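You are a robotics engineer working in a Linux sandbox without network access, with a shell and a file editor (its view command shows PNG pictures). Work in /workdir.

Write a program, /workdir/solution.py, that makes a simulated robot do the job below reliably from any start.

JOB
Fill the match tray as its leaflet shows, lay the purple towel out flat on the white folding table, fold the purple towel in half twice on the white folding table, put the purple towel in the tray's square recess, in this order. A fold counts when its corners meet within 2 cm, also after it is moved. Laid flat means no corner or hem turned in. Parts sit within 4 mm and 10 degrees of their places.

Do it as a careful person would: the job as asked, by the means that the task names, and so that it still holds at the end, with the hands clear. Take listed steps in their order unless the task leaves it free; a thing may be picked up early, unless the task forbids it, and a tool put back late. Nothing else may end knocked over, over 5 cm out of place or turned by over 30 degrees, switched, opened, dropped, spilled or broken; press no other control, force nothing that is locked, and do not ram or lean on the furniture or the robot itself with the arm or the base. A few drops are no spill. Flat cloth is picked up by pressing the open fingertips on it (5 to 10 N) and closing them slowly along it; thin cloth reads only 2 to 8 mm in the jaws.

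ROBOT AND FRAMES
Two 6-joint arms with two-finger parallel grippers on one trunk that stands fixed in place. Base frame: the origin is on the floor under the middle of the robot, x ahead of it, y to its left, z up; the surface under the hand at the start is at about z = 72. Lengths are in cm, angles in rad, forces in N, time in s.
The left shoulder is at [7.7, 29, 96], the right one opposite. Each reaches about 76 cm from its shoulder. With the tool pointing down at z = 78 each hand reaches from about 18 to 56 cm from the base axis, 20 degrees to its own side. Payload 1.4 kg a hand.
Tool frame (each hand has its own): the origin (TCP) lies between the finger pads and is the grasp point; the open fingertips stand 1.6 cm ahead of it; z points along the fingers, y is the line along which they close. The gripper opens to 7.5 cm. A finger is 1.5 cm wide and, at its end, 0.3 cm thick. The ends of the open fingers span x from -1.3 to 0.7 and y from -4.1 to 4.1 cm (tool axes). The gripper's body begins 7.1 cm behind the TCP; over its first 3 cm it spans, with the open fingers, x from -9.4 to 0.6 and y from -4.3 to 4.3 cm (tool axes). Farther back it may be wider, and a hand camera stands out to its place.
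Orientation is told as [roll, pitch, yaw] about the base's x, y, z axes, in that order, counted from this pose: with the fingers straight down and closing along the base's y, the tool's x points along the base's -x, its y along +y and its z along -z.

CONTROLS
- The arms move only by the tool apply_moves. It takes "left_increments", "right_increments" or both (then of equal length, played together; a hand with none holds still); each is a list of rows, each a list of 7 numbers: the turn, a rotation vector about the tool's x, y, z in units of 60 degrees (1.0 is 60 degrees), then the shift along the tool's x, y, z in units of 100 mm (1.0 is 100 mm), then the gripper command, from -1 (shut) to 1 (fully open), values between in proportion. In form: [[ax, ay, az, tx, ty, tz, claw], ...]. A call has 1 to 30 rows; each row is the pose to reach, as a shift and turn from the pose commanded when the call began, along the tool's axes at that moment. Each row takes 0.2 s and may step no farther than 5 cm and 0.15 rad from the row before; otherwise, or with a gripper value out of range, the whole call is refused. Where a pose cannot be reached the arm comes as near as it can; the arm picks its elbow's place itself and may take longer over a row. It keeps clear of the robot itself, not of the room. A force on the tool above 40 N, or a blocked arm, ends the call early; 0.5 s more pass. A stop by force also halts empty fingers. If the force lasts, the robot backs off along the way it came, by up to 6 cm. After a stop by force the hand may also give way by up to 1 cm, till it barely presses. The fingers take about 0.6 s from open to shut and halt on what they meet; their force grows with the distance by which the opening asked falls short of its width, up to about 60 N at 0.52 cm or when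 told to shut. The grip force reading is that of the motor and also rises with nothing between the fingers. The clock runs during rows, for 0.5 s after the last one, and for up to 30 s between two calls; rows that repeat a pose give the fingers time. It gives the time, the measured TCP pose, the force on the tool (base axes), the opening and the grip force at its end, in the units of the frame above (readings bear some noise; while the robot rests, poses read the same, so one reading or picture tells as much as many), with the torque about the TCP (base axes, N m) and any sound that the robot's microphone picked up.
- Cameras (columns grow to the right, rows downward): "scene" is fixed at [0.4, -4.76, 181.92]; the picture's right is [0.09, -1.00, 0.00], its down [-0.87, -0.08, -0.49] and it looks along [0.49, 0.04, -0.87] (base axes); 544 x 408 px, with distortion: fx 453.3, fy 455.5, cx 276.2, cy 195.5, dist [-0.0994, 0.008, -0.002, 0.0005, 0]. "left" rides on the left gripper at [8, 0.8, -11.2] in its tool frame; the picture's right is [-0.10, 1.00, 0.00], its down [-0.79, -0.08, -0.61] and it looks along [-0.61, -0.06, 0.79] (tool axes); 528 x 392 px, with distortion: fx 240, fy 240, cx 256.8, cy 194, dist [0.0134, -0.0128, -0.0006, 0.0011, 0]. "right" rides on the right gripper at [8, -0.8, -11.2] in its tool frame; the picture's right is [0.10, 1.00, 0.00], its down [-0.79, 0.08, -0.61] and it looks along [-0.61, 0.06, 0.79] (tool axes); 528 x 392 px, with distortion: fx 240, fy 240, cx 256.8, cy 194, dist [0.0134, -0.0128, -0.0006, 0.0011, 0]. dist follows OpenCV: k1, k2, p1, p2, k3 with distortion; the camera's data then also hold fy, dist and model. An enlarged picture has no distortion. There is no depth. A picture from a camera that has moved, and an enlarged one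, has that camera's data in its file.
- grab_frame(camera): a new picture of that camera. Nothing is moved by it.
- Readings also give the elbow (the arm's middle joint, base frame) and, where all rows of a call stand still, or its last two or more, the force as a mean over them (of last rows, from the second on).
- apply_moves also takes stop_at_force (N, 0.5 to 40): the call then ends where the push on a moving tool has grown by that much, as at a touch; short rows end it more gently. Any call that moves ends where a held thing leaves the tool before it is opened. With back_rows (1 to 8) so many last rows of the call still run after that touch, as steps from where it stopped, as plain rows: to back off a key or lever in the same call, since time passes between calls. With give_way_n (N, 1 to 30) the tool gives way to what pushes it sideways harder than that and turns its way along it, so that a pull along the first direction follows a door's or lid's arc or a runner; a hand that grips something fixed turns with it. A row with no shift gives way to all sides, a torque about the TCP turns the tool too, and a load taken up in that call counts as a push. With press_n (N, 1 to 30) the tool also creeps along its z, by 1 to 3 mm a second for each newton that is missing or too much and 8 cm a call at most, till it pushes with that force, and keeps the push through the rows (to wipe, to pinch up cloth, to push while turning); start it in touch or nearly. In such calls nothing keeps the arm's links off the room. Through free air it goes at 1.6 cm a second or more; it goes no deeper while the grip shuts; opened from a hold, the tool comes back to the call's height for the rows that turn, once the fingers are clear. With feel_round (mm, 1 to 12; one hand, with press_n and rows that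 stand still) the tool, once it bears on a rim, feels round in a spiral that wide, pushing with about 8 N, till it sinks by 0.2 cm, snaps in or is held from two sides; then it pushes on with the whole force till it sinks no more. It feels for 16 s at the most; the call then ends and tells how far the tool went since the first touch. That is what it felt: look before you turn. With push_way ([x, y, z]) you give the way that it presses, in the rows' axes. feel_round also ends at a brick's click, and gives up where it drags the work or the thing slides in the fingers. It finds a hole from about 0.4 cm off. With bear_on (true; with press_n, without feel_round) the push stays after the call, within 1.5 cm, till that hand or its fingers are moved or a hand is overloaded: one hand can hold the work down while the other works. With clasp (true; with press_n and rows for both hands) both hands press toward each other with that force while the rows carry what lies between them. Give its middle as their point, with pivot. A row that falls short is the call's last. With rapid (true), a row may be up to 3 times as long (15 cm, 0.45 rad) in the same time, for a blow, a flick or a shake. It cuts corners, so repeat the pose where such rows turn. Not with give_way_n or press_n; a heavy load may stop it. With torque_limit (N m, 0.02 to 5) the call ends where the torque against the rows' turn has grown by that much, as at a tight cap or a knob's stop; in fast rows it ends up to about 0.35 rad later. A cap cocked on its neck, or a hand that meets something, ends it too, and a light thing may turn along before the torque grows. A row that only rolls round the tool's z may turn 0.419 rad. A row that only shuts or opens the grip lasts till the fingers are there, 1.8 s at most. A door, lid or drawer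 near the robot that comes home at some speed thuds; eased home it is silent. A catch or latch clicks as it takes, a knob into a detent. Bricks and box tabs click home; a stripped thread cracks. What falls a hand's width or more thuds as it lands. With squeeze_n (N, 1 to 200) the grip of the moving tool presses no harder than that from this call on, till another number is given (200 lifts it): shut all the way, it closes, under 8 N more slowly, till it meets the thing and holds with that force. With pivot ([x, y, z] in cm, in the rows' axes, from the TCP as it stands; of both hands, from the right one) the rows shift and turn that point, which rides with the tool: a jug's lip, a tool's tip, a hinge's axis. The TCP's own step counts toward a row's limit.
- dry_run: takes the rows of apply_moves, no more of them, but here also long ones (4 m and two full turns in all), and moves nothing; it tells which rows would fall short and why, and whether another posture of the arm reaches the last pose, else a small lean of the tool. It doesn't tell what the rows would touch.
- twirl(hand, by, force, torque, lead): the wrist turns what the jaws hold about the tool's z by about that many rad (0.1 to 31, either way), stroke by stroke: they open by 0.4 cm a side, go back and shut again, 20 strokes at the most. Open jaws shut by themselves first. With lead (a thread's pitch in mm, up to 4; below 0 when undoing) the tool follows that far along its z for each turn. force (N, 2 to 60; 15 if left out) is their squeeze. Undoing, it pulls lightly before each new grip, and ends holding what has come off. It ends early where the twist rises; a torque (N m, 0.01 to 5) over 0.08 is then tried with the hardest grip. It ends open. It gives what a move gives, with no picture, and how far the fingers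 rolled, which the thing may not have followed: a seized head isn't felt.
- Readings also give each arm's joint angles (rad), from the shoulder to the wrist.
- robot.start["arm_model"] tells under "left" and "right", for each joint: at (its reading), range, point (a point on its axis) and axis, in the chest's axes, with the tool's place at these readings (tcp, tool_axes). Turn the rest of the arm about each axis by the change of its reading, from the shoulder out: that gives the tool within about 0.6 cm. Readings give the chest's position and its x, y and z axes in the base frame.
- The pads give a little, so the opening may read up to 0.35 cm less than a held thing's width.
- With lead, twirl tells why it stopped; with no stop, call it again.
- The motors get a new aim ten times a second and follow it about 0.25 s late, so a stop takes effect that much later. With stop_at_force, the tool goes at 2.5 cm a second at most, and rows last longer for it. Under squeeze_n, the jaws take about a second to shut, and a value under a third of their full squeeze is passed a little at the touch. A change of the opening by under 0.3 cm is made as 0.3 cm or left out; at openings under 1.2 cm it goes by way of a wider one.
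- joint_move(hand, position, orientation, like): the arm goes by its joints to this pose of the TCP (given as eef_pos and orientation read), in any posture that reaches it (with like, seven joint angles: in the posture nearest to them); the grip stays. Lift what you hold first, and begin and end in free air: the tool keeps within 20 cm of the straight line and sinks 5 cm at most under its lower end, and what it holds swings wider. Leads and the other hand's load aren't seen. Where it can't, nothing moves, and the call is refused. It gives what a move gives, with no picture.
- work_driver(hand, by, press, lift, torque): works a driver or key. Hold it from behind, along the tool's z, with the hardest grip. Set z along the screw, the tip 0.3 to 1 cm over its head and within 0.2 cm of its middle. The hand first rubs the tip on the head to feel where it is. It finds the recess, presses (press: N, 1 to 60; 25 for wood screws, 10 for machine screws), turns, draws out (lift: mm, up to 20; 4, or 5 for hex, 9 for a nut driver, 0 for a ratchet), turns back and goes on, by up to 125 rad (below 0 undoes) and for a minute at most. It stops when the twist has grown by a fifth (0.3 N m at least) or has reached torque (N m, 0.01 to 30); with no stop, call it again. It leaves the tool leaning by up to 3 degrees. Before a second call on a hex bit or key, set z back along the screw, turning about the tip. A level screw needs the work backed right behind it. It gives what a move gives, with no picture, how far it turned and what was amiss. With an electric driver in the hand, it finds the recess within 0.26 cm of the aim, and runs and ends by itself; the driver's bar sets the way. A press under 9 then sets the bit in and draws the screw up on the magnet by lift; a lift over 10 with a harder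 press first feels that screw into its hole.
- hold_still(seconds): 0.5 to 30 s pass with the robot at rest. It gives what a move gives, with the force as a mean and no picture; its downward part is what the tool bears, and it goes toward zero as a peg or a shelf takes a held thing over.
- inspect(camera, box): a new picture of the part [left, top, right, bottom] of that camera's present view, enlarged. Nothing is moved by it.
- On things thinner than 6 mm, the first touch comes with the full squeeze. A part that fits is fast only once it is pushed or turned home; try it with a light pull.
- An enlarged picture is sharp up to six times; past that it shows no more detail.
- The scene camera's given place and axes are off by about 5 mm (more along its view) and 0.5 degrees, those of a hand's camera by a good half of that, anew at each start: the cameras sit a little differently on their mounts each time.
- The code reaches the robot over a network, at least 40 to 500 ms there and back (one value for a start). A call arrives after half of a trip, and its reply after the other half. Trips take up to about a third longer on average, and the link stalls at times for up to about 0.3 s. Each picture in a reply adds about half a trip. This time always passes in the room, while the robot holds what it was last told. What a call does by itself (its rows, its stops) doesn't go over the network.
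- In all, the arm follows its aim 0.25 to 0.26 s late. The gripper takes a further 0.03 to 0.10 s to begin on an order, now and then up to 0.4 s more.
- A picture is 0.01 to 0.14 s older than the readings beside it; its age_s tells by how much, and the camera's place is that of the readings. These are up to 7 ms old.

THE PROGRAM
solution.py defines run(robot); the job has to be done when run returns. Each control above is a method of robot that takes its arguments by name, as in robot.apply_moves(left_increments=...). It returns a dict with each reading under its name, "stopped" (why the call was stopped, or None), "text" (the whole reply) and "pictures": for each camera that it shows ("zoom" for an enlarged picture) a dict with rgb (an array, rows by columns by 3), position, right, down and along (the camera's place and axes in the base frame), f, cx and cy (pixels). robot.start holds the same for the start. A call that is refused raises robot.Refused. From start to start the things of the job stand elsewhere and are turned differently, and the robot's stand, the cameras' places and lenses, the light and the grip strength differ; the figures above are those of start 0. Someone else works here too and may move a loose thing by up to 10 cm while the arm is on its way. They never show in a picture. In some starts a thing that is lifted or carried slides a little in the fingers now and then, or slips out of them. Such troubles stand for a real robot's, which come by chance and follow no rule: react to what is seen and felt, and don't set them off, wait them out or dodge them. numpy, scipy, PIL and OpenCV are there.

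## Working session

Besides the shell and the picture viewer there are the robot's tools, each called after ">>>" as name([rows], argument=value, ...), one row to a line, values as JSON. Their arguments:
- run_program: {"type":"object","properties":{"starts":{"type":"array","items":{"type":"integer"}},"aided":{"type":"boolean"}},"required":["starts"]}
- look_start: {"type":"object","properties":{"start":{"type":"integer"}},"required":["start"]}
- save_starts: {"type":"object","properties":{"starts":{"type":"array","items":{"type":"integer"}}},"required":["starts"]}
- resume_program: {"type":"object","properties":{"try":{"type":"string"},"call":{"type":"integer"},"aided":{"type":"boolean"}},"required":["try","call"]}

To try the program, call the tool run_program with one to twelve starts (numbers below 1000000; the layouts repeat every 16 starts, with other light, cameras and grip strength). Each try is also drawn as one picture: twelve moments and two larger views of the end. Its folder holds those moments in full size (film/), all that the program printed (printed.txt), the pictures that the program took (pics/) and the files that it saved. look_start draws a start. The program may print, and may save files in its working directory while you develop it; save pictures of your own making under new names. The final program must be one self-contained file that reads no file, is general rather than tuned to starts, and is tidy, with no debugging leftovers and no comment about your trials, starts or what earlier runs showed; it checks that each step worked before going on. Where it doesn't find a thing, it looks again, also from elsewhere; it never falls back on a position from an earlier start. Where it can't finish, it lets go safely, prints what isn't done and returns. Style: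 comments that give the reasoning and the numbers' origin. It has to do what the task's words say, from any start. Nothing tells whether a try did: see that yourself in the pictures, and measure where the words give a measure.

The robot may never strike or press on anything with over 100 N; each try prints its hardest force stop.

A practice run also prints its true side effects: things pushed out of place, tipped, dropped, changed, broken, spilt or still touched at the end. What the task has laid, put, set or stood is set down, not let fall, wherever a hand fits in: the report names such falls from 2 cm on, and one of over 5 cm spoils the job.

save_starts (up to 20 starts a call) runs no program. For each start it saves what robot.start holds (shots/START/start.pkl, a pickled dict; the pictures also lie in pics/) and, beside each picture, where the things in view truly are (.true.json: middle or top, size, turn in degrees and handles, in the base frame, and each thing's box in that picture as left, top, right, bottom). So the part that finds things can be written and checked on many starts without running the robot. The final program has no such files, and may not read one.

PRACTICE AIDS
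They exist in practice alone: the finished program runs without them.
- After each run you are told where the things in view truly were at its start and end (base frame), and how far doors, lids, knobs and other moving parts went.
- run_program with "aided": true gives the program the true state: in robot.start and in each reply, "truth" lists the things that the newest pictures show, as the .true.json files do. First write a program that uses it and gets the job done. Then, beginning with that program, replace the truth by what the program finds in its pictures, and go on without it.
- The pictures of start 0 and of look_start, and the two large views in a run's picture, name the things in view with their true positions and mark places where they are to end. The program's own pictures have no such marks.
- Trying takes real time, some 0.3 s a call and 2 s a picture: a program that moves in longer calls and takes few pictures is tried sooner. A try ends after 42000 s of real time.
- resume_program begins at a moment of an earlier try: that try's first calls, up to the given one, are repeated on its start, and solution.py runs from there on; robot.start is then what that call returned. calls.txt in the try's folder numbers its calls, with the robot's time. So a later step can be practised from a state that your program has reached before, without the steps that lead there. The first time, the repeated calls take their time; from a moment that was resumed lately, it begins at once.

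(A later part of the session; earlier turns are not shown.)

```bash
cd /workdir && wc -l src/*.py && cat src/80_towel.py
```

```text
   227 src/10_base.py
   331 src/20_rig.py
   363 src/30_tray.py
   206 src/40_parts.py
   578 src/50_fill.py
   153 src/60_outline.py
   343 src/70_cloth.py
   503 src/80_towel.py
    34 src/90_main.py
   111 src/base.py
    46 src/dev.py
    90 src/dev2.py
  2985 total


# ------------------------------------------------------------------------------------------ the towel's three steps

HANG = 25.5     # fingertips this high over the table hold the towel by two corners just clear of it
# In the second fold the inner layer takes the shorter way, and ends pi * LAYER, 1.7 cm, past the outer one. The first
# fold makes up for most of that: its upper hem lies 0.8 cm short by itself, and is set this far toward the end that stays.
SHEAR = 0.75
GATHER = 0.0
DRAG = 2.0
# What the second fold and the way to the tray still add, ahead and to the left, to the step from the lower corner to
# the upper one at the first fold's left (1) and right (-1) end; measured by following the corners.
DRIFT = {1: (0.1, 0.7), -1: (0.75, -2.2)}
MEET = 1.9      # corners have to meet within 2 cm, and pictures tell their distance to 1 or 2 mm
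ROUNDS = 22     # looks at the towel, each followed by one step; six or seven do, and each mishap adds two to six
ASIDE = 5.0     # a pinch leaves a crease that would curl a corner for good, so hems are pinched this far from their ends


class Figure:
    """The towel lying as an oblong, with the axes ahead and left that are nearest to the robot's own."""

    def __init__(self, corners):
        self.middle = corners.mean(0)
        edges = np.roll(corners, -1, 0) - corners
        self.ahead = max((unit(k * (edges[i] - edges[i + 2])) for i in (0, 1) for k in (1, -1)), key=lambda way: way[0])
        self.left = np.cross(UP, self.ahead)
        self.corners = {(i, j): corners[(corners @ (i * self.ahead + j * self.left)).argmax()]
                        for i in (1, -1) for j in (1, -1)}
        self.depths = [norm(self.corners[1, j] - self.corners[-1, j]) for j in (1, -1)]
        self.widths = [norm(self.corners[i, 1] - self.corners[i, -1]) for i in (1, -1)]

    @staticmethod
    def upright(middle, half, yaw):
        return Figure(square_about(middle, half, yaw)[[0, 2, 3, 1]])

    def hem(self, i, j, aside=ASIDE, edges=2):
        """The grasp on the far (i = 1) or near (-1) hem, beside its left (j = 1) or right (-1) corner."""
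        return Grasp(self.corners[i, j], [i * self.ahead, j * self.left][:edges], 1, aside)

    def side(self, j, layers):
        """The grasp in the middle of a stack's left or right side."""
        return Grasp(self.corners[-1, j], [j * self.left, -self.ahead], layers, np.mean(self.depths) / 2)

    def shows(self, folds):
        """Whether its size is that of the towel after so many folds. A hem that is turned in takes 2 cm or more."""
        return all(TOWEL / 2 - 2.1 < min(sizes) and max(sizes) < TOWEL / 2 + 1.9 if halved else
                   TOWEL - 1.8 < min(sizes) and TOWEL - 1.4 < np.mean(sizes) and max(sizes) < TOWEL + 2
                   for sizes, halved in ((self.depths, folds > 0), (self.widths, folds > 1)))


class Towel:
    """The work on the towel. folds tells how far it has got: None, 0 (laid flat), 1 or 2."""

    def __init__(self, table):
        self.table, self.rig = table, table.rig
        self.hands = dict(zip(self.rig.arms.values(), (1, -1)))     # each arm's own side
        self.middle, self.folds, self.tried, self.spreads = table.tray.point(10, 30, TABLE), None, [], 0
        self.chart, self.bare, self.site = None, 1.0, None
        self.survey()

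    def survey(self):
        """Looks where the table is bare, and chooses the site for the flat towel. Under the towel, what was known stays."""
        tray, views = self.table.tray, []
        for u, v in (4, 44), (-12, 38):
            views += itertools.islice(self.table.views_of(tray.point(u, v, TABLE), 42), 1)
        self.rig.park(*self.hands, clear=square_about(tray.point(0, 44, TABLE), 16))
        self.chart, self.bare = bare_table(self.rig.look(), *views, under_towel=self.bare > 0)
        self.site = self.find_site()

    def room(self, points):
        """How far the bare table reaches around these points."""
        return sample(self.bare, self.chart.pixels(points))

    def find_site(self):
        """The place for the flat towel: on bare table, clear of the shelf, each corner in easy reach of its arm."""
        def cost(site):
            points = square_about(at(site, TABLE), TOWEL / 2, site[2], 9)
            reach = max(norm(points[i, :2] - SHOULDER[side][:2]) for i, side in ((80, 'left'), (72, 'right')))
            # The towel lands up to 2.5 cm off, and on its right a finger has to come down beside it later.
            free = self.room(points).reshape(9, 9)
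            return (3 * max(0, 2.5 - free.min()) + 1.5 * max(0, 4.5 - free[:5, 0].min()) + 0.3 * max(0, reach - 54)
                    + 2 * max(0, reach - 61) + max(0, 26.5 - points[:, 0].min()) + 3 * abs(site[2])
                    + max(0, self.table.first_tray.local(points)[:, 0].max() + 5 - LEAFLET))

        x, y, yaw = min(itertools.product(range(36, 48), range(-10, 36), np.arange(-40, 41, 8) * DEG), key=cost)
        return Figure.upright(np.array([x, y, TABLE]), TOWEL / 2, yaw)

    def see(self):
        """The towel's figure, if it lies as an oblong, and the holds for spreading it.

        The hands' cameras help out where the scene camera shows neither a whole oblong nor a good hold.
        """
        table, rig, views, holds = self.table, self.rig, [], []
        rig.park(*self.hands, clear=square_about(self.middle, 16))
        found = towel_middle(rig.look())
        for arm in self.hands:
            found = found or search_with_hand(rig, arm, towel_middle)
        if not found:
            raise Trouble('the towel was not found')
        self.middle = found[0]
        # A hand's picture ends just below its camera, so the towel's near half may need one of its own.
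        nearer = (table.views_of(self.middle - [shift, 0, 0], 42, 25) for shift in (0, 9))
        for view in itertools.chain([rig.look(None, square_about(self.middle, 17), 2.0)], *nearer):
            view.hidden = table.covered(view, table.parts)
            views.append(view)
            outlines = [Outline(some, self.middle, 28, 2 ** (self.folds or 0)) for some in ([view], views)]
            holds += self.holds_for(outlines[0])
            for outline in outlines:
                corners = outline.oblong()
                if corners is not None and outline.seen.mean() > 0.93:
                    return Figure(corners), holds
            heap = self.folds is None and outline.area < 580 and max(holds, default=[0])[0] > 0.5
            if outline.seen.all() and heap or outline.seen.mean() > 0.97 and len(views) > 2:
                break
        return None, holds

    # ---- laying it flat

    def holds_for(self, outline):
        """Pairs of grasps by which the towel may open out, and single ones, as (promise, a tie-break, grasps).

        Best are two neighbouring corners, a hem's length apart; then a corner and the other end of what shows of its
        hem. Either leaves the two trailing corners free for the next round. A heap can also be towed by one corner,
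        which draws it out and into reach, but would spoil a towel that is mostly open. What has been tried promises less.
        """
        tips, count, options = outline.tips(), len(outline.points), []
        towing = 0.03 + ramp(outline.area, 430, 300)

        def beside(i, sense):
            """The grasp on the hem that leaves a tip forward (1) or backward (-1), if enough of that hem shows."""
            corner, run = tips[i][1], outline.hem(i, sense)
            along = unit(at(outline.points[(i + sense * min(run, 80)) % count], TABLE) - corner)
            # A short hem has to leave room for both hands.
            aside = np.interp(run, (140, 200), (3, ASIDE))
            return run >= 55 and Grasp(corner, [sense * np.cross(along, UP), -along], 1, aside)

        corners = {i: Grasp(place, sides) for i, (_, place, sides) in tips.items()}
        for i, (likeness, corner, _) in tips.items():
            options.append((0.1 * towing * likeness, [corners[i]]))
            for j in tips:
                between = tips[j][1] - corner
                if not 12 < norm(between) < TOWEL + 1.5:
                    continue
                # Neighbouring corners have the cloth to one side of them; a hold across the middle leaves it doubled.
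                promise = (math.sqrt((likeness + 0.05) * (tips[j][0] + 0.05)) * (0.4 + ramp(norm(between), 20, 24.5))
                           * ramp(cross(unit(between), outline.middle - corner), 0, 5) ** 2)
                for first, second in itertools.product((beside(i, 1), corners[i]), (beside(j, -1), corners[j])):
                    if first and second and promise > 0.02:
                        options.append((promise * (1 - 0.15 * (first.diagonal + second.diagonal)), [first, second]))
            for sense in 1, -1:
                run = outline.hem(i, sense)
                if run >= 100:
                    first = beside(i, sense)
                    spot = at(outline.points[(i + sense * min(run - 15, round(10 * (TOWEL - ASIDE)))) % count], TABLE)
                    options += [(likeness * run / 380, [first, Grasp(spot, first.sides[:1])]),
                                (towing * likeness * run / 450, [first])]

        def handy(hold):
            """An edge that runs ahead makes one arm reach across the other, above all if it is the towel's left one."""
            spots = [grasp.spot for grasp in hold]
            loss = 0.75 if np.mean(spots, 0)[1] > outline.middle[1] else 0.25
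            return (1 - loss * ramp(abs(unit(spots[0] - spots[-1])[0]), 0.8, 0.92)) * 0.85 ** sum(
                norm(spot - old) < 4 for spot in spots for old in self.tried)

        return [(promise * handy(hold), id(hold), hold) for promise, hold in options]

    def plan_spread(self, hold):
        """How the hands can take the towel by these grasps and lay it on the site, never turning it over; or None.

        Returns (cost, their first axes, their last axes, the grasps, the grasps at the end, the way of the laying).
        """
        site, options = self.site, []
        for arms, i in itertools.product(itertools.permutations(self.hands, len(hold)), (1, -1)):
            starts = {arm: hold[arms.index(arm)] for arm in self.hands if arm in arms}
            left, right = (list(starts.values())[k].point for k in (0, -1))
            ends = {arm: site.hem(i, self.hands[arm], start.aside, len(start.sides)) for arm, start in starts.items()}
            way, plan, extra = i * site.ahead, None, 0.0
            if len(hold) == 1:
                goal = ends[arms[0]].point
                pull = unit(goal - left)
                plan = norm(goal - left) > 10 and transfer(self.table, starts, ends, self.towing, 40, 60)
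                # A tow back across the heap would only roll it over; and what trails should end on the site.
                extra = 4 * pull @ hold[0].inward + norm(goal - 14 * pull - site.middle) / 3
            elif i * cross(left - right, self.middle - right) > 0:
                # Cloth on the robot's side of the hands is laid down outward, the hands ending at the far edge.
                # They stay as far apart as they are. One that holds a plain hem takes all of the shortfall.
                loose = [arm for arm, grasp in starts.items() if len(grasp.sides) == 1] or list(starts)
                shortfall = np.subtract(*(math.dist(*(grasp.spot for grasp in each.values())) for each in (ends, starts)))
                for arm in loose:
                    ends[arm] = ends[arm].shifted(-shortfall / len(loose) * self.hands[arm] * site.left)
                plan = transfer(self.table, starts, ends, functools.partial(self.raising, way), 40, 70)
            if plan:
                options.append((plan[0] + extra, *plan[1:], starts, ends, way))
        return min(options, key=lambda option: option[0], default=None)

    @staticmethod
    def towing(starts, ends):
        """The curve that drags the heap over the table by one corner; sideways at first, to get round the ball rest."""
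        return lambda t: {arm: (start + (ends[arm][0] - start) * [t ** 1.6, t, t] + min(3.0, 30 * t, 30 - 30 * t) * UP,
                                blend(R, ends[arm][1], t)) for arm, (start, R) in starts.items()}

    @staticmethod
    def raising(way, starts, ends):
        """The curve from the pinches up to where the towel hangs, ready to be laid down along way to the ends."""
        (middle, across), (goal, onward) = (
            (np.mean(points, 0), (points[0] - points[-1]) * [1, 1, 0])
            for points in ([point for point, _ in stops.values()] for stops in (starts, ends)))
        # The laying is 31 cm long, so that it drags the towel's trailing edge straight; the shelf may cut it short.
        goal = goal - min(31.0, (goal[0] - 20.5) / max(way[0], 0.1)) * way
        turn = wrap(heading(onward) - heading(across))

        def curve(t):
            centre = at(middle + t * t * (goal - middle), middle[2] + (TABLE + HANG - middle[2]) * t * (2 - t))
            return {arm: (centre + sign * (0.5 - 0.02 * t) * rot([0, 0, t * t * turn]) @ across,
                          blend(starts[arm][1], ends[arm][1], t)) for arm, sign in zip(starts, (1, -1))}

        return curve

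    def spread(self, holds):
        """One round of laying flat, by the most promising hold that the arms can take."""
        rig = self.rig
        plan = next(filter(None, (self.plan_spread(hold) for *_, hold in sorted(holds, reverse=True))), None)
        if plan is None:
            raise Trouble('no place on the towel could be reached')
        _, first, last, starts, ends, way = plan
        before, self.tried = self.tried, self.tried + 4 * [grasp.spot for grasp in starts.values()]
        pinch(rig, starts, first)
        stops = {arm: ends[arm].held(R) for arm, R in last.items()}
        route = self.towing if len(starts) == 1 else functools.partial(self.raising, way)
        curve = route({arm: (tip_of(arm), arm.pose[1]) for arm in starts}, stops)
        follow(rig, curve, 4, 0.0, 0.08)
        self.tried = []
        follow(rig, curve, 18, 0.08)
        if len(starts) == 2:
            self.lay(curve(1.0), stops)
            self.tried = before[-4:] + [tip_of(arm) for arm in ends]
        self.middle = self.site.middle
        release(rig, {arm: end.shifted(tip_of(arm) - stops[arm][0]) for arm, end in ends.items()}, last)

    def lay(self, aloft, stops):
        """Pulls the hanging towel taut, and lays it down, dragging it after the hands to their stops."""
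        top, goal = (np.mean([point for point, _ in each.values()], 0) for each in (aloft, stops))

        def hands(centre, span):
            return {arm: (centre + self.hands[arm] * span / 2 * self.site.left, R) for arm, (_, R) in stops.items()}
< truncated lines 260-262 >
...e the cloth is taut they lag, and 8 mm of that is a pull of 2 to 4 N.
        while asked - span < 0.8 and asked < TOWEL + 2:
            asked += 1.3
            follow(self.rig, lambda t: hands(top, span + t * (asked - span)), 3)
            span = math.dist(*map(tip_of, stops))
        # The trailing edge first brushes the table, which flips a curled corner back before it can be caught under.
        follow(self.rig, lambda t: hands(at(top + min(1.0, t / 0.9) * (goal - top),
                                            TABLE + np.interp(t, (0, 0.3, 0.86, 1), (HANG, HANG - 5, 1.3, 0.5))), span), 26)

    # ---- folding it

    @staticmethod
    def arch(starts, ends):
        """The curve of a fold. It rises at 55 degrees: any steeper, it would pull the half that stays after it."""
        height = min(HANG - 4, 0.45 * max(norm(ends[arm][0] - start) for arm, (start, _) in starts.items()))
        return lambda t: {arm: (start + t * (ends[arm][0] - start) + height * math.sin(math.pi * t) * UP,
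                                blend(R, ends[arm][1], t)) for arm, (start, R) in starts.items()}

    def fold(self, figure):
        """Folds the far half onto the near one with both hands, or then the right half onto the left one with one hand.

        The pinched spot goes to its mirror image. Returns False if the arms can't do that where the towel lies.
        """
        rig, ahead, left = self.rig, figure.ahead, figure.left
        if self.folds == 0:
            if self.room(figure.corners[-1, -1] + TOWEL / 4 * ahead) < min(1.2, self.room(self.site.corners[-1, -1]) - 2):
                return False    # the second fold's outer finger would come down on something
            starts, targets = ({arm: figure.hem(i, j) for arm, j in self.hands.items()} for i in (1, -1))
            # Cloth doesn't shear, so the upper layer can only be set aside by turning it about the crease's middle.
            # A hem that is let go unrolls 1 mm past the mirror image.
            across, aims = ahead, {arm: (0.1 + j * SHEAR * (1 - 2 * ASIDE / TOWEL)) * ahead
                                   + (SHEAR * (1 - 2 * BITE[1] / TOWEL) - j * GATHER / 2) * left for arm, j in self.hands.items()}
        else:
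            arm = rig.arms['left']
            starts, targets = {arm: figure.side(-1, 2)}, {arm: figure.side(1, 2)}
            # By itself the top corner falls 12 mm short, where 2 or 3 would be right; and the stow draws it 6 mm nearer.
            across, aims = left, {arm: 0.95 * left + 0.5 * ahead}
        lift = (2 ** self.folds * LAYER + 0.15) * UP
        plan = transfer(self.table, starts, {arm: target.shifted(lift) for arm, target in targets.items()}, self.arch,
                        30, 9, mirrored=True)
        if not plan:
            return False
        _, first, last = plan
        if self.folds:
            targets, starts = ({arm: sighted(rig, arm, grasps[arm], axes[arm])} for grasps, axes in ((targets, last), (starts, first)))
        bites = pinch(rig, starts, first)
        held = {arm: (tip_of(arm), arm.pose[1]) for arm in starts}

        def ends():
            result = {}
            for arm, target in targets.items():
                p, R = target.pose(last[arm], target.shut)
                spot = target.point + bites[arm] - 2 * (bites[arm] @ across) * across + aims[arm]
                result[arm] = target.shifted(at(spot - p - R @ target.finger(last[arm], target.shut), 0.0) + lift)
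            return result

        def curve():
            return self.arch(held, {arm: end.held(last[arm]) for arm, end in ends().items()})

        follow(rig, curve(), 4, 0.0, 0.1)
        follow(rig, curve(), 16, 0.1, 0.8)
        targets = {arm: target.found_by(rig, arm) or target for arm, target in targets.items()}
        follow(rig, curve(), 7, 0.8, 0.98)
        trim(rig, {arm: (*end.pose(last[arm], end.shut), 0.0) for arm, end in ends().items()})
        release(rig, ends(), last)
        self.folds += 1
        return True

    def unfold(self, figure, folds, stowed=False):
        """Takes the last of so many folds back, and returns whether the arms could.

        The upper half is turned over its crease; from the recess it is drawn out as far onto the site as an arm reaches.
        """
        rig, ahead, left, site = self.rig, figure.ahead, figure.left, self.site
        past = TOWEL / 2 + 0.5      # a little more than the half's length pulls the crease out
        if folds == 1:
            choices = [{arm: (Grasp(figure.corners[-1, j], [-ahead, j * left], 2, ASIDE, peel=True),
                              figure.hem(1, j).shifted(past * ahead)) for arm, j in self.hands.items()}]
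        else:
            goals = ([(site.corners[-1, 1] - short * site.left, [site.left, -site.ahead]) for short in (0, 5, 10, 15)]
                     if stowed else [(figure.corners[-1, -1] - past * left, [-left, -ahead])])
            choices = [{arm: (Grasp(figure.corners[-1, 1], [left, -ahead], 4, aside, peel=True), Grasp(*goal, 2, aside))}
                       for goal in goals for aside in (TOWEL / 4, TOWEL / 4 + 3) for arm in self.hands]
        for choice in choices:
            starts, ends = ({arm: pair[k] for arm, pair in choice.items()} for k in (0, 1))
            plan = transfer(self.table, starts, ends, self.arch, 30, 50 if stowed else 30, mirrored=not stowed)
            if plan:
                _, first, last = plan
                pinch(rig, starts, first)
                curve = self.arch({arm: (tip_of(arm), arm.pose[1]) for arm in starts},
                                  {arm: end.held(last[arm]) for arm, end in ends.items()})
                follow(rig, curve, 4, 0.0, 0.08)
                follow(rig, curve, 36 if stowed else 22, 0.08)
                release(rig, ends, last)
                self.folds, self.middle = folds - 1, site.middle
                return True
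        return False

    def corner_gap(self, figure):
        """How far apart the folded towel's corners lie, or after one fold will come to lie, if that is more."""
        gaps = []
        for j in (1, -1)[:3 - self.folds]:
            corner, diagonal = figure.corners[-1, j], unit(j * figure.left - figure.ahead)
            sights = (stack_corners(view, corner, diagonal, 2 ** self.folds) for view in self.table.views_of(corner, 27, 6.5, True))
            corners = next((corners for corners in sights if corners is not None), None)
            if corners is None:
                return math.inf
            gaps.append(cdist(corners, corners).max())
            print(f'{2 ** self.folds} corners of the towel lie within {gaps[-1]:.1f} cm.')
            if self.folds == 1:
                gaps.append(norm(max(corners[0] - corners, key=norm) + np.dot(DRIFT[j], (figure.ahead, figure.left))) + 0.1)
        return max(gaps)

    # ---- putting it in the tray

    @staticmethod
    def sledging(arm, start, end, scooped, first, last):
        """The curve that draws the packet along behind its raised crease, from the fingertips' pose scooped.

        Hanging free, its layers would swing apart; lying flat, the lowest would drag behind. With the crease 8.5 cm up
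        a third of it trails. Over the recess the crease comes down steeply, so that the corners stay where they are.
        """
        (origin, R0), (goal, R1) = scooped, end.held(last)
        high = at(goal + DRAG * end.inward, TABLE + 8.5)
        length = norm(high - origin)
        knots = np.array([origin, origin - length / 4 * start.inward, high + length / 2 * end.inward, high])

        def curve(t):
            if t > 0.8:
                down = (t - 0.8) / 0.2
                return {arm: (high + (goal - high) * [down ** 2, down ** 2, down], R1)}
            t /= 0.8
            place = np.array([(1 - t) ** 3, 3 * t * (1 - t) ** 2, 3 * t * t * (1 - t), t ** 3]) @ knots
            gone = norm((place - origin)[:2])
            R = blend(blend(R0, start.held(first)[1], ramp(gone, 2, 10)), R1, ramp(t, 0.25, 0.75))
            return {arm: (at(place, np.interp(gone, (0, 6), (origin[2], high[2]))), R)}

        return curve

    def plan_stow(self, arm, figure):
        """The grasps and the hand's axes at both ends of the packet's way, as (start, end, first, last).

        The hand takes the last crease 3.5 cm from the hems, which keeps the layers from rolling over each other there.
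        Its tilt, and the packet's place and turn in the recess, are chosen so that it passes between shelf and balls.
        """
        table, tray, yaw = self.table, self.table.tray, heading(figure.ahead)
        start = Grasp(figure.corners[-1, -1], [-figure.left, -figure.ahead], 4, 3.5)
        for tilt, shift, skew in sorted(itertools.product(range(-4, 37, 4), np.arange(-3, 5) * 0.5, range(-8, 13, 4)),
                                        key=lambda choice: norm(np.subtract(choice, (2, 0, 0)) / (8, 1, 6))):
            turn = rot([0, 0, tray.yaw + skew * DEG - yaw])
            # The crease is let go 9 mm up, with the packet a little left of the middle: it unrolls to the right.
            end = Grasp(tray.point(RECESS_U + shift, 0.8, TRAY_FLOOR + 0.9) + turn @ (start.point - figure.middle),
                        [turn @ side for side in start.sides], 4, start.aside)
            first, last = attitude(yaw, tilt * DEG), attitude(tray.yaw + skew * DEG, tilt * DEG)
            (p, R, _), (place, axes) = start.scooping(first, 2.2, 1.1), end.pose(last, end.shut)
            poses = [(p, R, 1.1), start.scooping(first, -1.2, 4.0), (place, axes, 3.0)]
            poses += [(place - 3 * end.inward + lift * UP, axes, 3.0) for lift in (1, HOVER)]
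            if (all(arm.slack(p, R) > 0.02 and table.clearance(p + gripper_points(arm, gap) @ R.T, None, False) > 0.5
                    for p, R, gap in poses)
                    and passable(table, self.sledging(arm, start, end, (p + R @ pad(R), R), first, last))):
                return start, end, first, last
        raise Trouble('the recess is out of reach')

    def stow(self, figure):
        """Takes the packet by its last crease, where no layer can slip out, and lays it in the recess."""
        table, rig, arm = self.table, self.rig, self.rig.arms['right']
        pose = table.lookout(arm, table.tray.point(0, 0), 34)
        if pose:
            rig.go(arm, *pose, OPEN)
            table.update_tray(arm)
        start, end, first, last = self.plan_stow(arm, figure)
        scoop(rig, arm, start, first)
        curve = self.sledging(arm, start, end, (tip_of(arm), arm.pose[1]), first, last)
        for rows, *part in (8, 0.0, 0.12), (30, 0.12, 0.8), (14, 0.8, 1.0):
            follow(rig, curve, rows, *part)
        unscoop(rig, arm, end)
        self.middle = table.tray.point(RECESS_U, 0, TRAY_FLOOR)

    def see_packet(self):
        """The packet's figure in a hand's picture of the recess, or None, and whether it lies inside that recess."""
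        for view in self.table.views_of(self.middle, 30, 13):
            outline = Outline([self.table.measure_tray(view) or view], self.middle, 16, 4)
            if outline.area > 100 and outline.seen.mean() > 0.9:
                inside = self.table.tray.local(np.c_[outline.points, np.zeros(len(outline.points))])[:, :2] - (RECESS_U, 0)
                box = cv2.boxPoints(cv2.minAreaRect(outline.points.astype(np.float32)))
                figure = Figure(np.c_[box, np.full(4, TRAY_FLOOR)])
                if max(figure.depths + figure.widths) < TOWEL / 2 + 3.5:
                    return figure, (abs(inside) < np.add(RECESS_HALF, 0.3)).all()
                break
        return None, False

    def put_down(self):
        """After a mishap: whatever the shut jaws may still hold is laid down across the site, and let go."""
        rig, site = self.rig, self.site
        arms = [arm for arm in self.hands if arm.opening == 0]
        if not arms:
            return
        tips = {arm: tip_of(arm) for arm in arms}
        middle = np.mean(list(tips.values()), 0)
        if middle[2] > TABLE + 7:
            side = math.copysign(1, (middle - site.middle) @ site.ahead)
            for past, z in (5, middle[2]), (-8, TABLE + 2):
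                place = at(site.middle + past * side * site.ahead, z)
                rig.move(in_step({arm: (*tip_pose(arm, at(tips[arm] - middle + place, place[2]), arm.pose[1]), 0.0)
                                  for arm in arms}, 2.0), touching=True)
        else:
            rig.move(in_step({arm: (*tip_pose(arm, at(tips[arm], min(tips[arm][2], TABLE + 3)), arm.pose[1]), 0.0)
                              for arm in arms}, 1.0), touching=True)
        # A rolled hand rises as it opens, or its lower finger would push on the table.
        for rises in {arm: 2.3 * abs(arm.pose[1][2, 1]) for arm in arms}, dict.fromkeys(arms, HOVER):
            rig.move(in_step({arm: (arm.pose[0] + rises[arm] * UP, arm.pose[1], 4.5) for arm in arms}, 0.8), touching=True)

    def step(self, rounds_left):
        """Looks, and does the next step that the towel's shape allows; returns whether it now lies in the recess as asked.

        A fold whose corners are apart is taken back while there are rounds enough to do it again. Any other wrong shape
        is laid flat anew.
        """
        figure, holds = self.see()
        self.folds = next((folds for folds in (self.folds or 0, 0) if figure and figure.shows(folds)), None)
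        if self.folds and self.corner_gap(figure) > MEET and rounds_left > 4:
            went_on = self.unfold(figure, self.folds)
        elif self.folds == 2:
            self.stow(figure)
            packet, inside = self.see_packet()
            gap = self.corner_gap(packet) if inside else math.inf
            if gap < MEET + 0.1:
                return True
            if inside and rounds_left < 5:
                self.folds = 1
                raise Trouble(f'the corners lie {gap:.1f} cm apart in the recess')
            self.folds = None
            if packet:
                self.unfold(packet, 2, stowed=True)
            return False
        elif self.folds is not None:
            went_on = self.fold(figure)
        else:
            # A doubled towel is best opened by turning its upper half back.
            went_on = figure and figure.shows(1) and self.unfold(figure, 1)
        if not went_on:
            self.folds, self.spreads = None, self.spreads + 1
            # Something may have been moved onto the site.
            if self.spreads % 5 == 0:
                self.survey()
            self.spread(holds)
        return False

    def work(self):
        for rounds_left in reversed(range(ROUNDS)):
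            try:
                if self.step(rounds_left):
                    return
            except (Mishap, self.rig.robot.Refused):
                self.put_down()
        raise Trouble('the towel would not ' + ('lie flat' if self.folds is None else 'stay folded'))
```

```bash
cd /workdir && cat src/60_outline.py
```

```text
# ---------------------------------------------------------------------------------------------- seeing the towel

TOWEL, LAYER = 25.8, 0.55   # the towel's side and thickness, measured in pictures


def cross(a, b):
    return a[..., 0] * b[..., 1] - a[..., 1] * b[..., 0]


def line_through(points):
    """The best line through points in the plane: its middle, its way from first to last, and their scatter about it."""
    middle = points.mean(0)
    _, spread, axes = np.linalg.svd(points - middle, full_matrices=False)
    return middle, axes[0] * np.sign(axes[0] @ (points[-1] - points[0])), spread[1] / math.sqrt(len(points))


def square_about(middle, half, yaw=0.0, count=2):
    """A grid of count by count points that fills a level square."""
    shares = np.linspace(-half, half, count)
    return middle + np.array([(x, y, 0) for x in shares for y in shares]) @ rot([0, 0, yaw]).T


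def towel_middle(view):
    """The middle of the largest purple patch in a picture, as a list of one point or of none."""
    chart = Chart((10, -70), (85, 80), 0.5)
    mask = (chart.draw(view, purple(view), TABLE + 1.0) > 0.5).astype(np.uint8)
    blobs = cv2.findContours(mask, cv2.RETR_EXTERNAL, cv2.CHAIN_APPROX_SIMPLE)[0]
    area, middle = max(map(hull_area, blobs), key=lambda blob: blob[0], default=(0, None))
    return [at(chart.places(middle), TABLE)] if area * chart.cell ** 2 > 25 else []


def stack_corners(view, corner, diagonal, layers):
    """The corners of a stack's layers that show from above, the top one first; None if the picture doesn't show them.

    Rays fan out from inside the corner. On each, the first sharp step in brightness is the top layer's rim and the end
    of the purple is the whole stack's.
    """
    radii, ways = np.arange(0, 9, 0.03), np.array([toward(heading(diagonal) + turn * DEG) for turn in range(-48, 49)])
    fans = [corner + level * LAYER * UP - 5.5 * diagonal + ways[:, None] * radii[:, None]
            for level in (layers + 0.5, layers / 2 - 0.4)]      # the top corner stands a little proud
    if sample(view.hidden, view.project(fans[0][20:-20, :220]), 1).any() or unit(view.c - corner)[2] < math.cos(28 * DEG):
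        return None
    brightness = np.log(sample(view.rgb.mean(2), view.project(fans[0])) + 0.03)
    slope = abs(gaussian_filter(brightness, (0.7, 1.3), (0, 1))) / 0.03
    ends = [np.logical_and.accumulate(sample(purple(view), view.project(fan))[:, ::-1] < 0.5, 1)[:, ::-1] for fan in fans]
    # Wrinkles change the brightness by less than 55 percent per cm; the innermost 1.8 cm tell the grain.
    ends[0] |= (slope > max(0.55, 7 * np.median(slope[:, :60]))) & (radii > 1)
    top, outer = (fan[np.arange(len(fan)), median_filter(end.argmax(1), 3)] * [1, 1, 0] for fan, end in zip(fans, ends))
    # A ray that misses a faint step runs on too far. Unlike a corner, its end has other ends lying behind it.
    offsets = top[:, None] - top
    behind = (offsets @ diagonal < 2.5) & (abs(cross(offsets, diagonal)) < 0.55 * offsets @ diagonal - 0.1)
    # The top layer's rim is rounded, and its brightness begins to change 2 mm inside it.
    first = top[(top @ diagonal - 0.2 * behind.sum(1)).argmax()] + 0.2 * diagonal
    # A lower corner that juts out by only 1.5 mm bulges the stack's rim by 0.6 mm, three times the pictures' grain.
    chords = outer[8:] - outer[:-8]
    bulge = cross(outer[4:-4] - outer[:-8], chords) / np.linalg.norm(chords, axis=1)
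    return np.r_[[first], outer[4:-4][(bulge == maximum_filter1d(bulge, 7)) & (bulge > 0.06)]]


class Outline:
    """The towel's footprint around middle: points 1 mm apart, counter-clockwise, and which of them are in plain sight."""

    def __init__(self, views, middle, half, layers=1):
        chart, self.ground, self.layers = Chart(middle - half, middle + half, 0.07), middle[2], layers
        cloth = unseen = 1.0
        # A place lies under the cloth if its foot and its top look purple in every picture that shows them.
        # That leaves out the cloth's sides, and much of what a heap hides behind itself.
        levels = self.ground + 0.05, self.ground + layers * LAYER
        for view in views:
            tint, hidden = purple(view), cv2.dilate(view.hidden, np.ones((5, 5), np.uint8)).astype(np.float32)
            blind = np.maximum(*(chart.draw(view, hidden, z, 1.0) for z in levels))
            cloth = np.minimum(cloth, np.maximum(blind, np.minimum(*(chart.draw(view, tint, z) for z in levels))))
            unseen = np.minimum(unseen, blind)
        unseen[[0, -1]] = unseen[:, [0, -1]] = 1
        mask = ((cloth > 0.5) & (unseen < 0.5)).astype(np.uint8)
        contours = cv2.findContours(mask, cv2.RETR_EXTERNAL, cv2.CHAIN_APPROX_NONE)[0]
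        contour = max(contours, key=cv2.contourArea, default=np.zeros((1, 1, 2), np.int32))
        rough = gaussian_filter1d(chart.places(contour[:, 0]), 1.0, axis=0, mode='wrap')
        way = np.r_[0, np.linalg.norm(np.diff(rough, axis=0), axis=1).cumsum()]
        self.points = np.array([np.interp(np.arange(0, way[-1] + 0.05, 0.1), way, k) for k in rough.T]).T
        self.seen = sample(cv2.dilate(unseen, np.ones((5, 5), np.uint8)), chart.pixels(self.points)) == 0
        self.area, self.middle = cv2.contourArea(contour) * chart.cell ** 2, at(self.points.mean(0), self.ground)
        tangents = np.roll(self.points, -3, 0) - np.roll(self.points, 3, 0)
        self.normals = tangents[:, ::-1] * [1, -1] / np.maximum(np.linalg.norm(tangents, axis=1, keepdims=True), 1e-6)

    def rim(self, point, outward):
        """How far beyond a point lies the edge that faces outward; None if none is seen within 2.5 cm."""
        offsets = self.points - point[:2]
        beyond = offsets @ outward[:2]
        near = self.seen & (abs(cross(offsets, outward)) < 0.6) & (abs(beyond) < 2.5) & (self.normals @ outward[:2] > 0.7)
        return float(np.median(beyond[near])) if near.sum() > 3 else None

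    def locate(self, point, sides, aside=0.0):
        """Finds a corner or a place on a hem again near where it is expected, given which ways its edges face; or None.

        With aside, the first edge is measured that far from the corner, and the second may be out of sight.
        """
        for back in 3.0, 1.4:
            steps = []
            for side, distance in zip(sides, (aside or back, back)):
                steps.append(self.rim(point - distance * (sum(sides) - side), side))
                point = point + (steps[-1] or 0.0) * side
        return None if None in steps[:1 if aside else 2] else point

    def oblong(self):
        """The corners of the straight-sided figure that the towel makes, counter-clockwise; None if it makes none.

        A corner that is turned in by 2 cm each way leaves the figure's corner 1.4 cm outside the cloth.
        """
        if self.area < 80:
            return None
        box = cv2.boxPoints(cv2.minAreaRect(self.points.astype(np.float32))).astype(float)
        box = box[::int(np.sign(cross(box[1] - box[0], box[2] - box[1])))]
        lines = []
        for a, b in zip(box, np.roll(box, -1, 0)):
            share = (self.points - a) @ (b - a) / norm(b - a) ** 2
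            own = self.seen & (abs(share - 0.5) < 0.42) & (cross(self.normals, unit(b - a)) > 0.7)
            if own.sum() < 3 * norm(b - a):
                return None
            lines.append(line_through(self.points[own]))
        corners = np.array([a + u * cross(b - a, v) / cross(u, v)
                            for (a, u, _), (b, v, _) in zip(lines, lines[1:] + lines[:1])])
        missing, wavy = cdist(self.points, corners).min(0).max(), max(line[2] for line in lines)
        # In a stack each layer has its own corners, which makes the figure less neat.
        neat = missing < 0.95 + 0.2 * self.layers and wavy < 0.33 + 0.07 * self.layers
        return np.c_[corners, np.full(4, self.ground)] if neat else None

    def tips(self):
        """Where the outline comes to a point, as {index: (likeness to one of the towel's corners, place, sides)}.

        Folds make such points too, but theirs are rounded, or are not square.
        """
        points, count, found = self.points, len(self.points), {}
        before, after = (np.roll(points, k, 0) - points for k in (9, -9))
        angle = np.arctan2(cross(after, before), (after * before).sum(1)) % (2 * math.pi)
        for i in np.flatnonzero((angle == minimum_filter1d(angle, 25, mode='wrap')) & (angle < 150 * DEG)):
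            legs = [(i + sign * np.arange(3, 17)) % count for sign in (1, -1)]
            if self.seen[np.r_[i, legs[0][:8], legs[1][:8]]].all():
                (a, u, bent_a), (b, v, bent_b) = (line_through(points[leg]) for leg in legs)
                blunt = norm(a + u * cross(b - a, v) / max(cross(u, v), 0.2) - points[i])
                askew = math.asin(np.clip(u @ v, -1, 1))
                likeness = math.exp(-(askew / (18 * DEG)) ** 2 - (blunt / 0.25) ** 2 - ((bent_a + bent_b) / 0.06) ** 2)
                found[i] = likeness, at(points[i], self.ground), [toward(heading(-u - v) + k * math.pi / 4) for k in (1, -1)]
        return found

    def hem(self, start, sense):
        """For how many points the outline runs straight from one of them, forward (sense 1) or backward (-1)."""
        run = self.points[(start + sense * np.arange(round(10 * TOWEL) + 15)) % len(self.points)] - self.points[start]
        # A hem that lies flat bows by 3 percent at most.
        return next((n - 5 for n in range(30, len(run), 5)
                     if abs(cross(run[:n], unit(run[n]))).max() > 0.3 + 0.002 * n), len(run))
```

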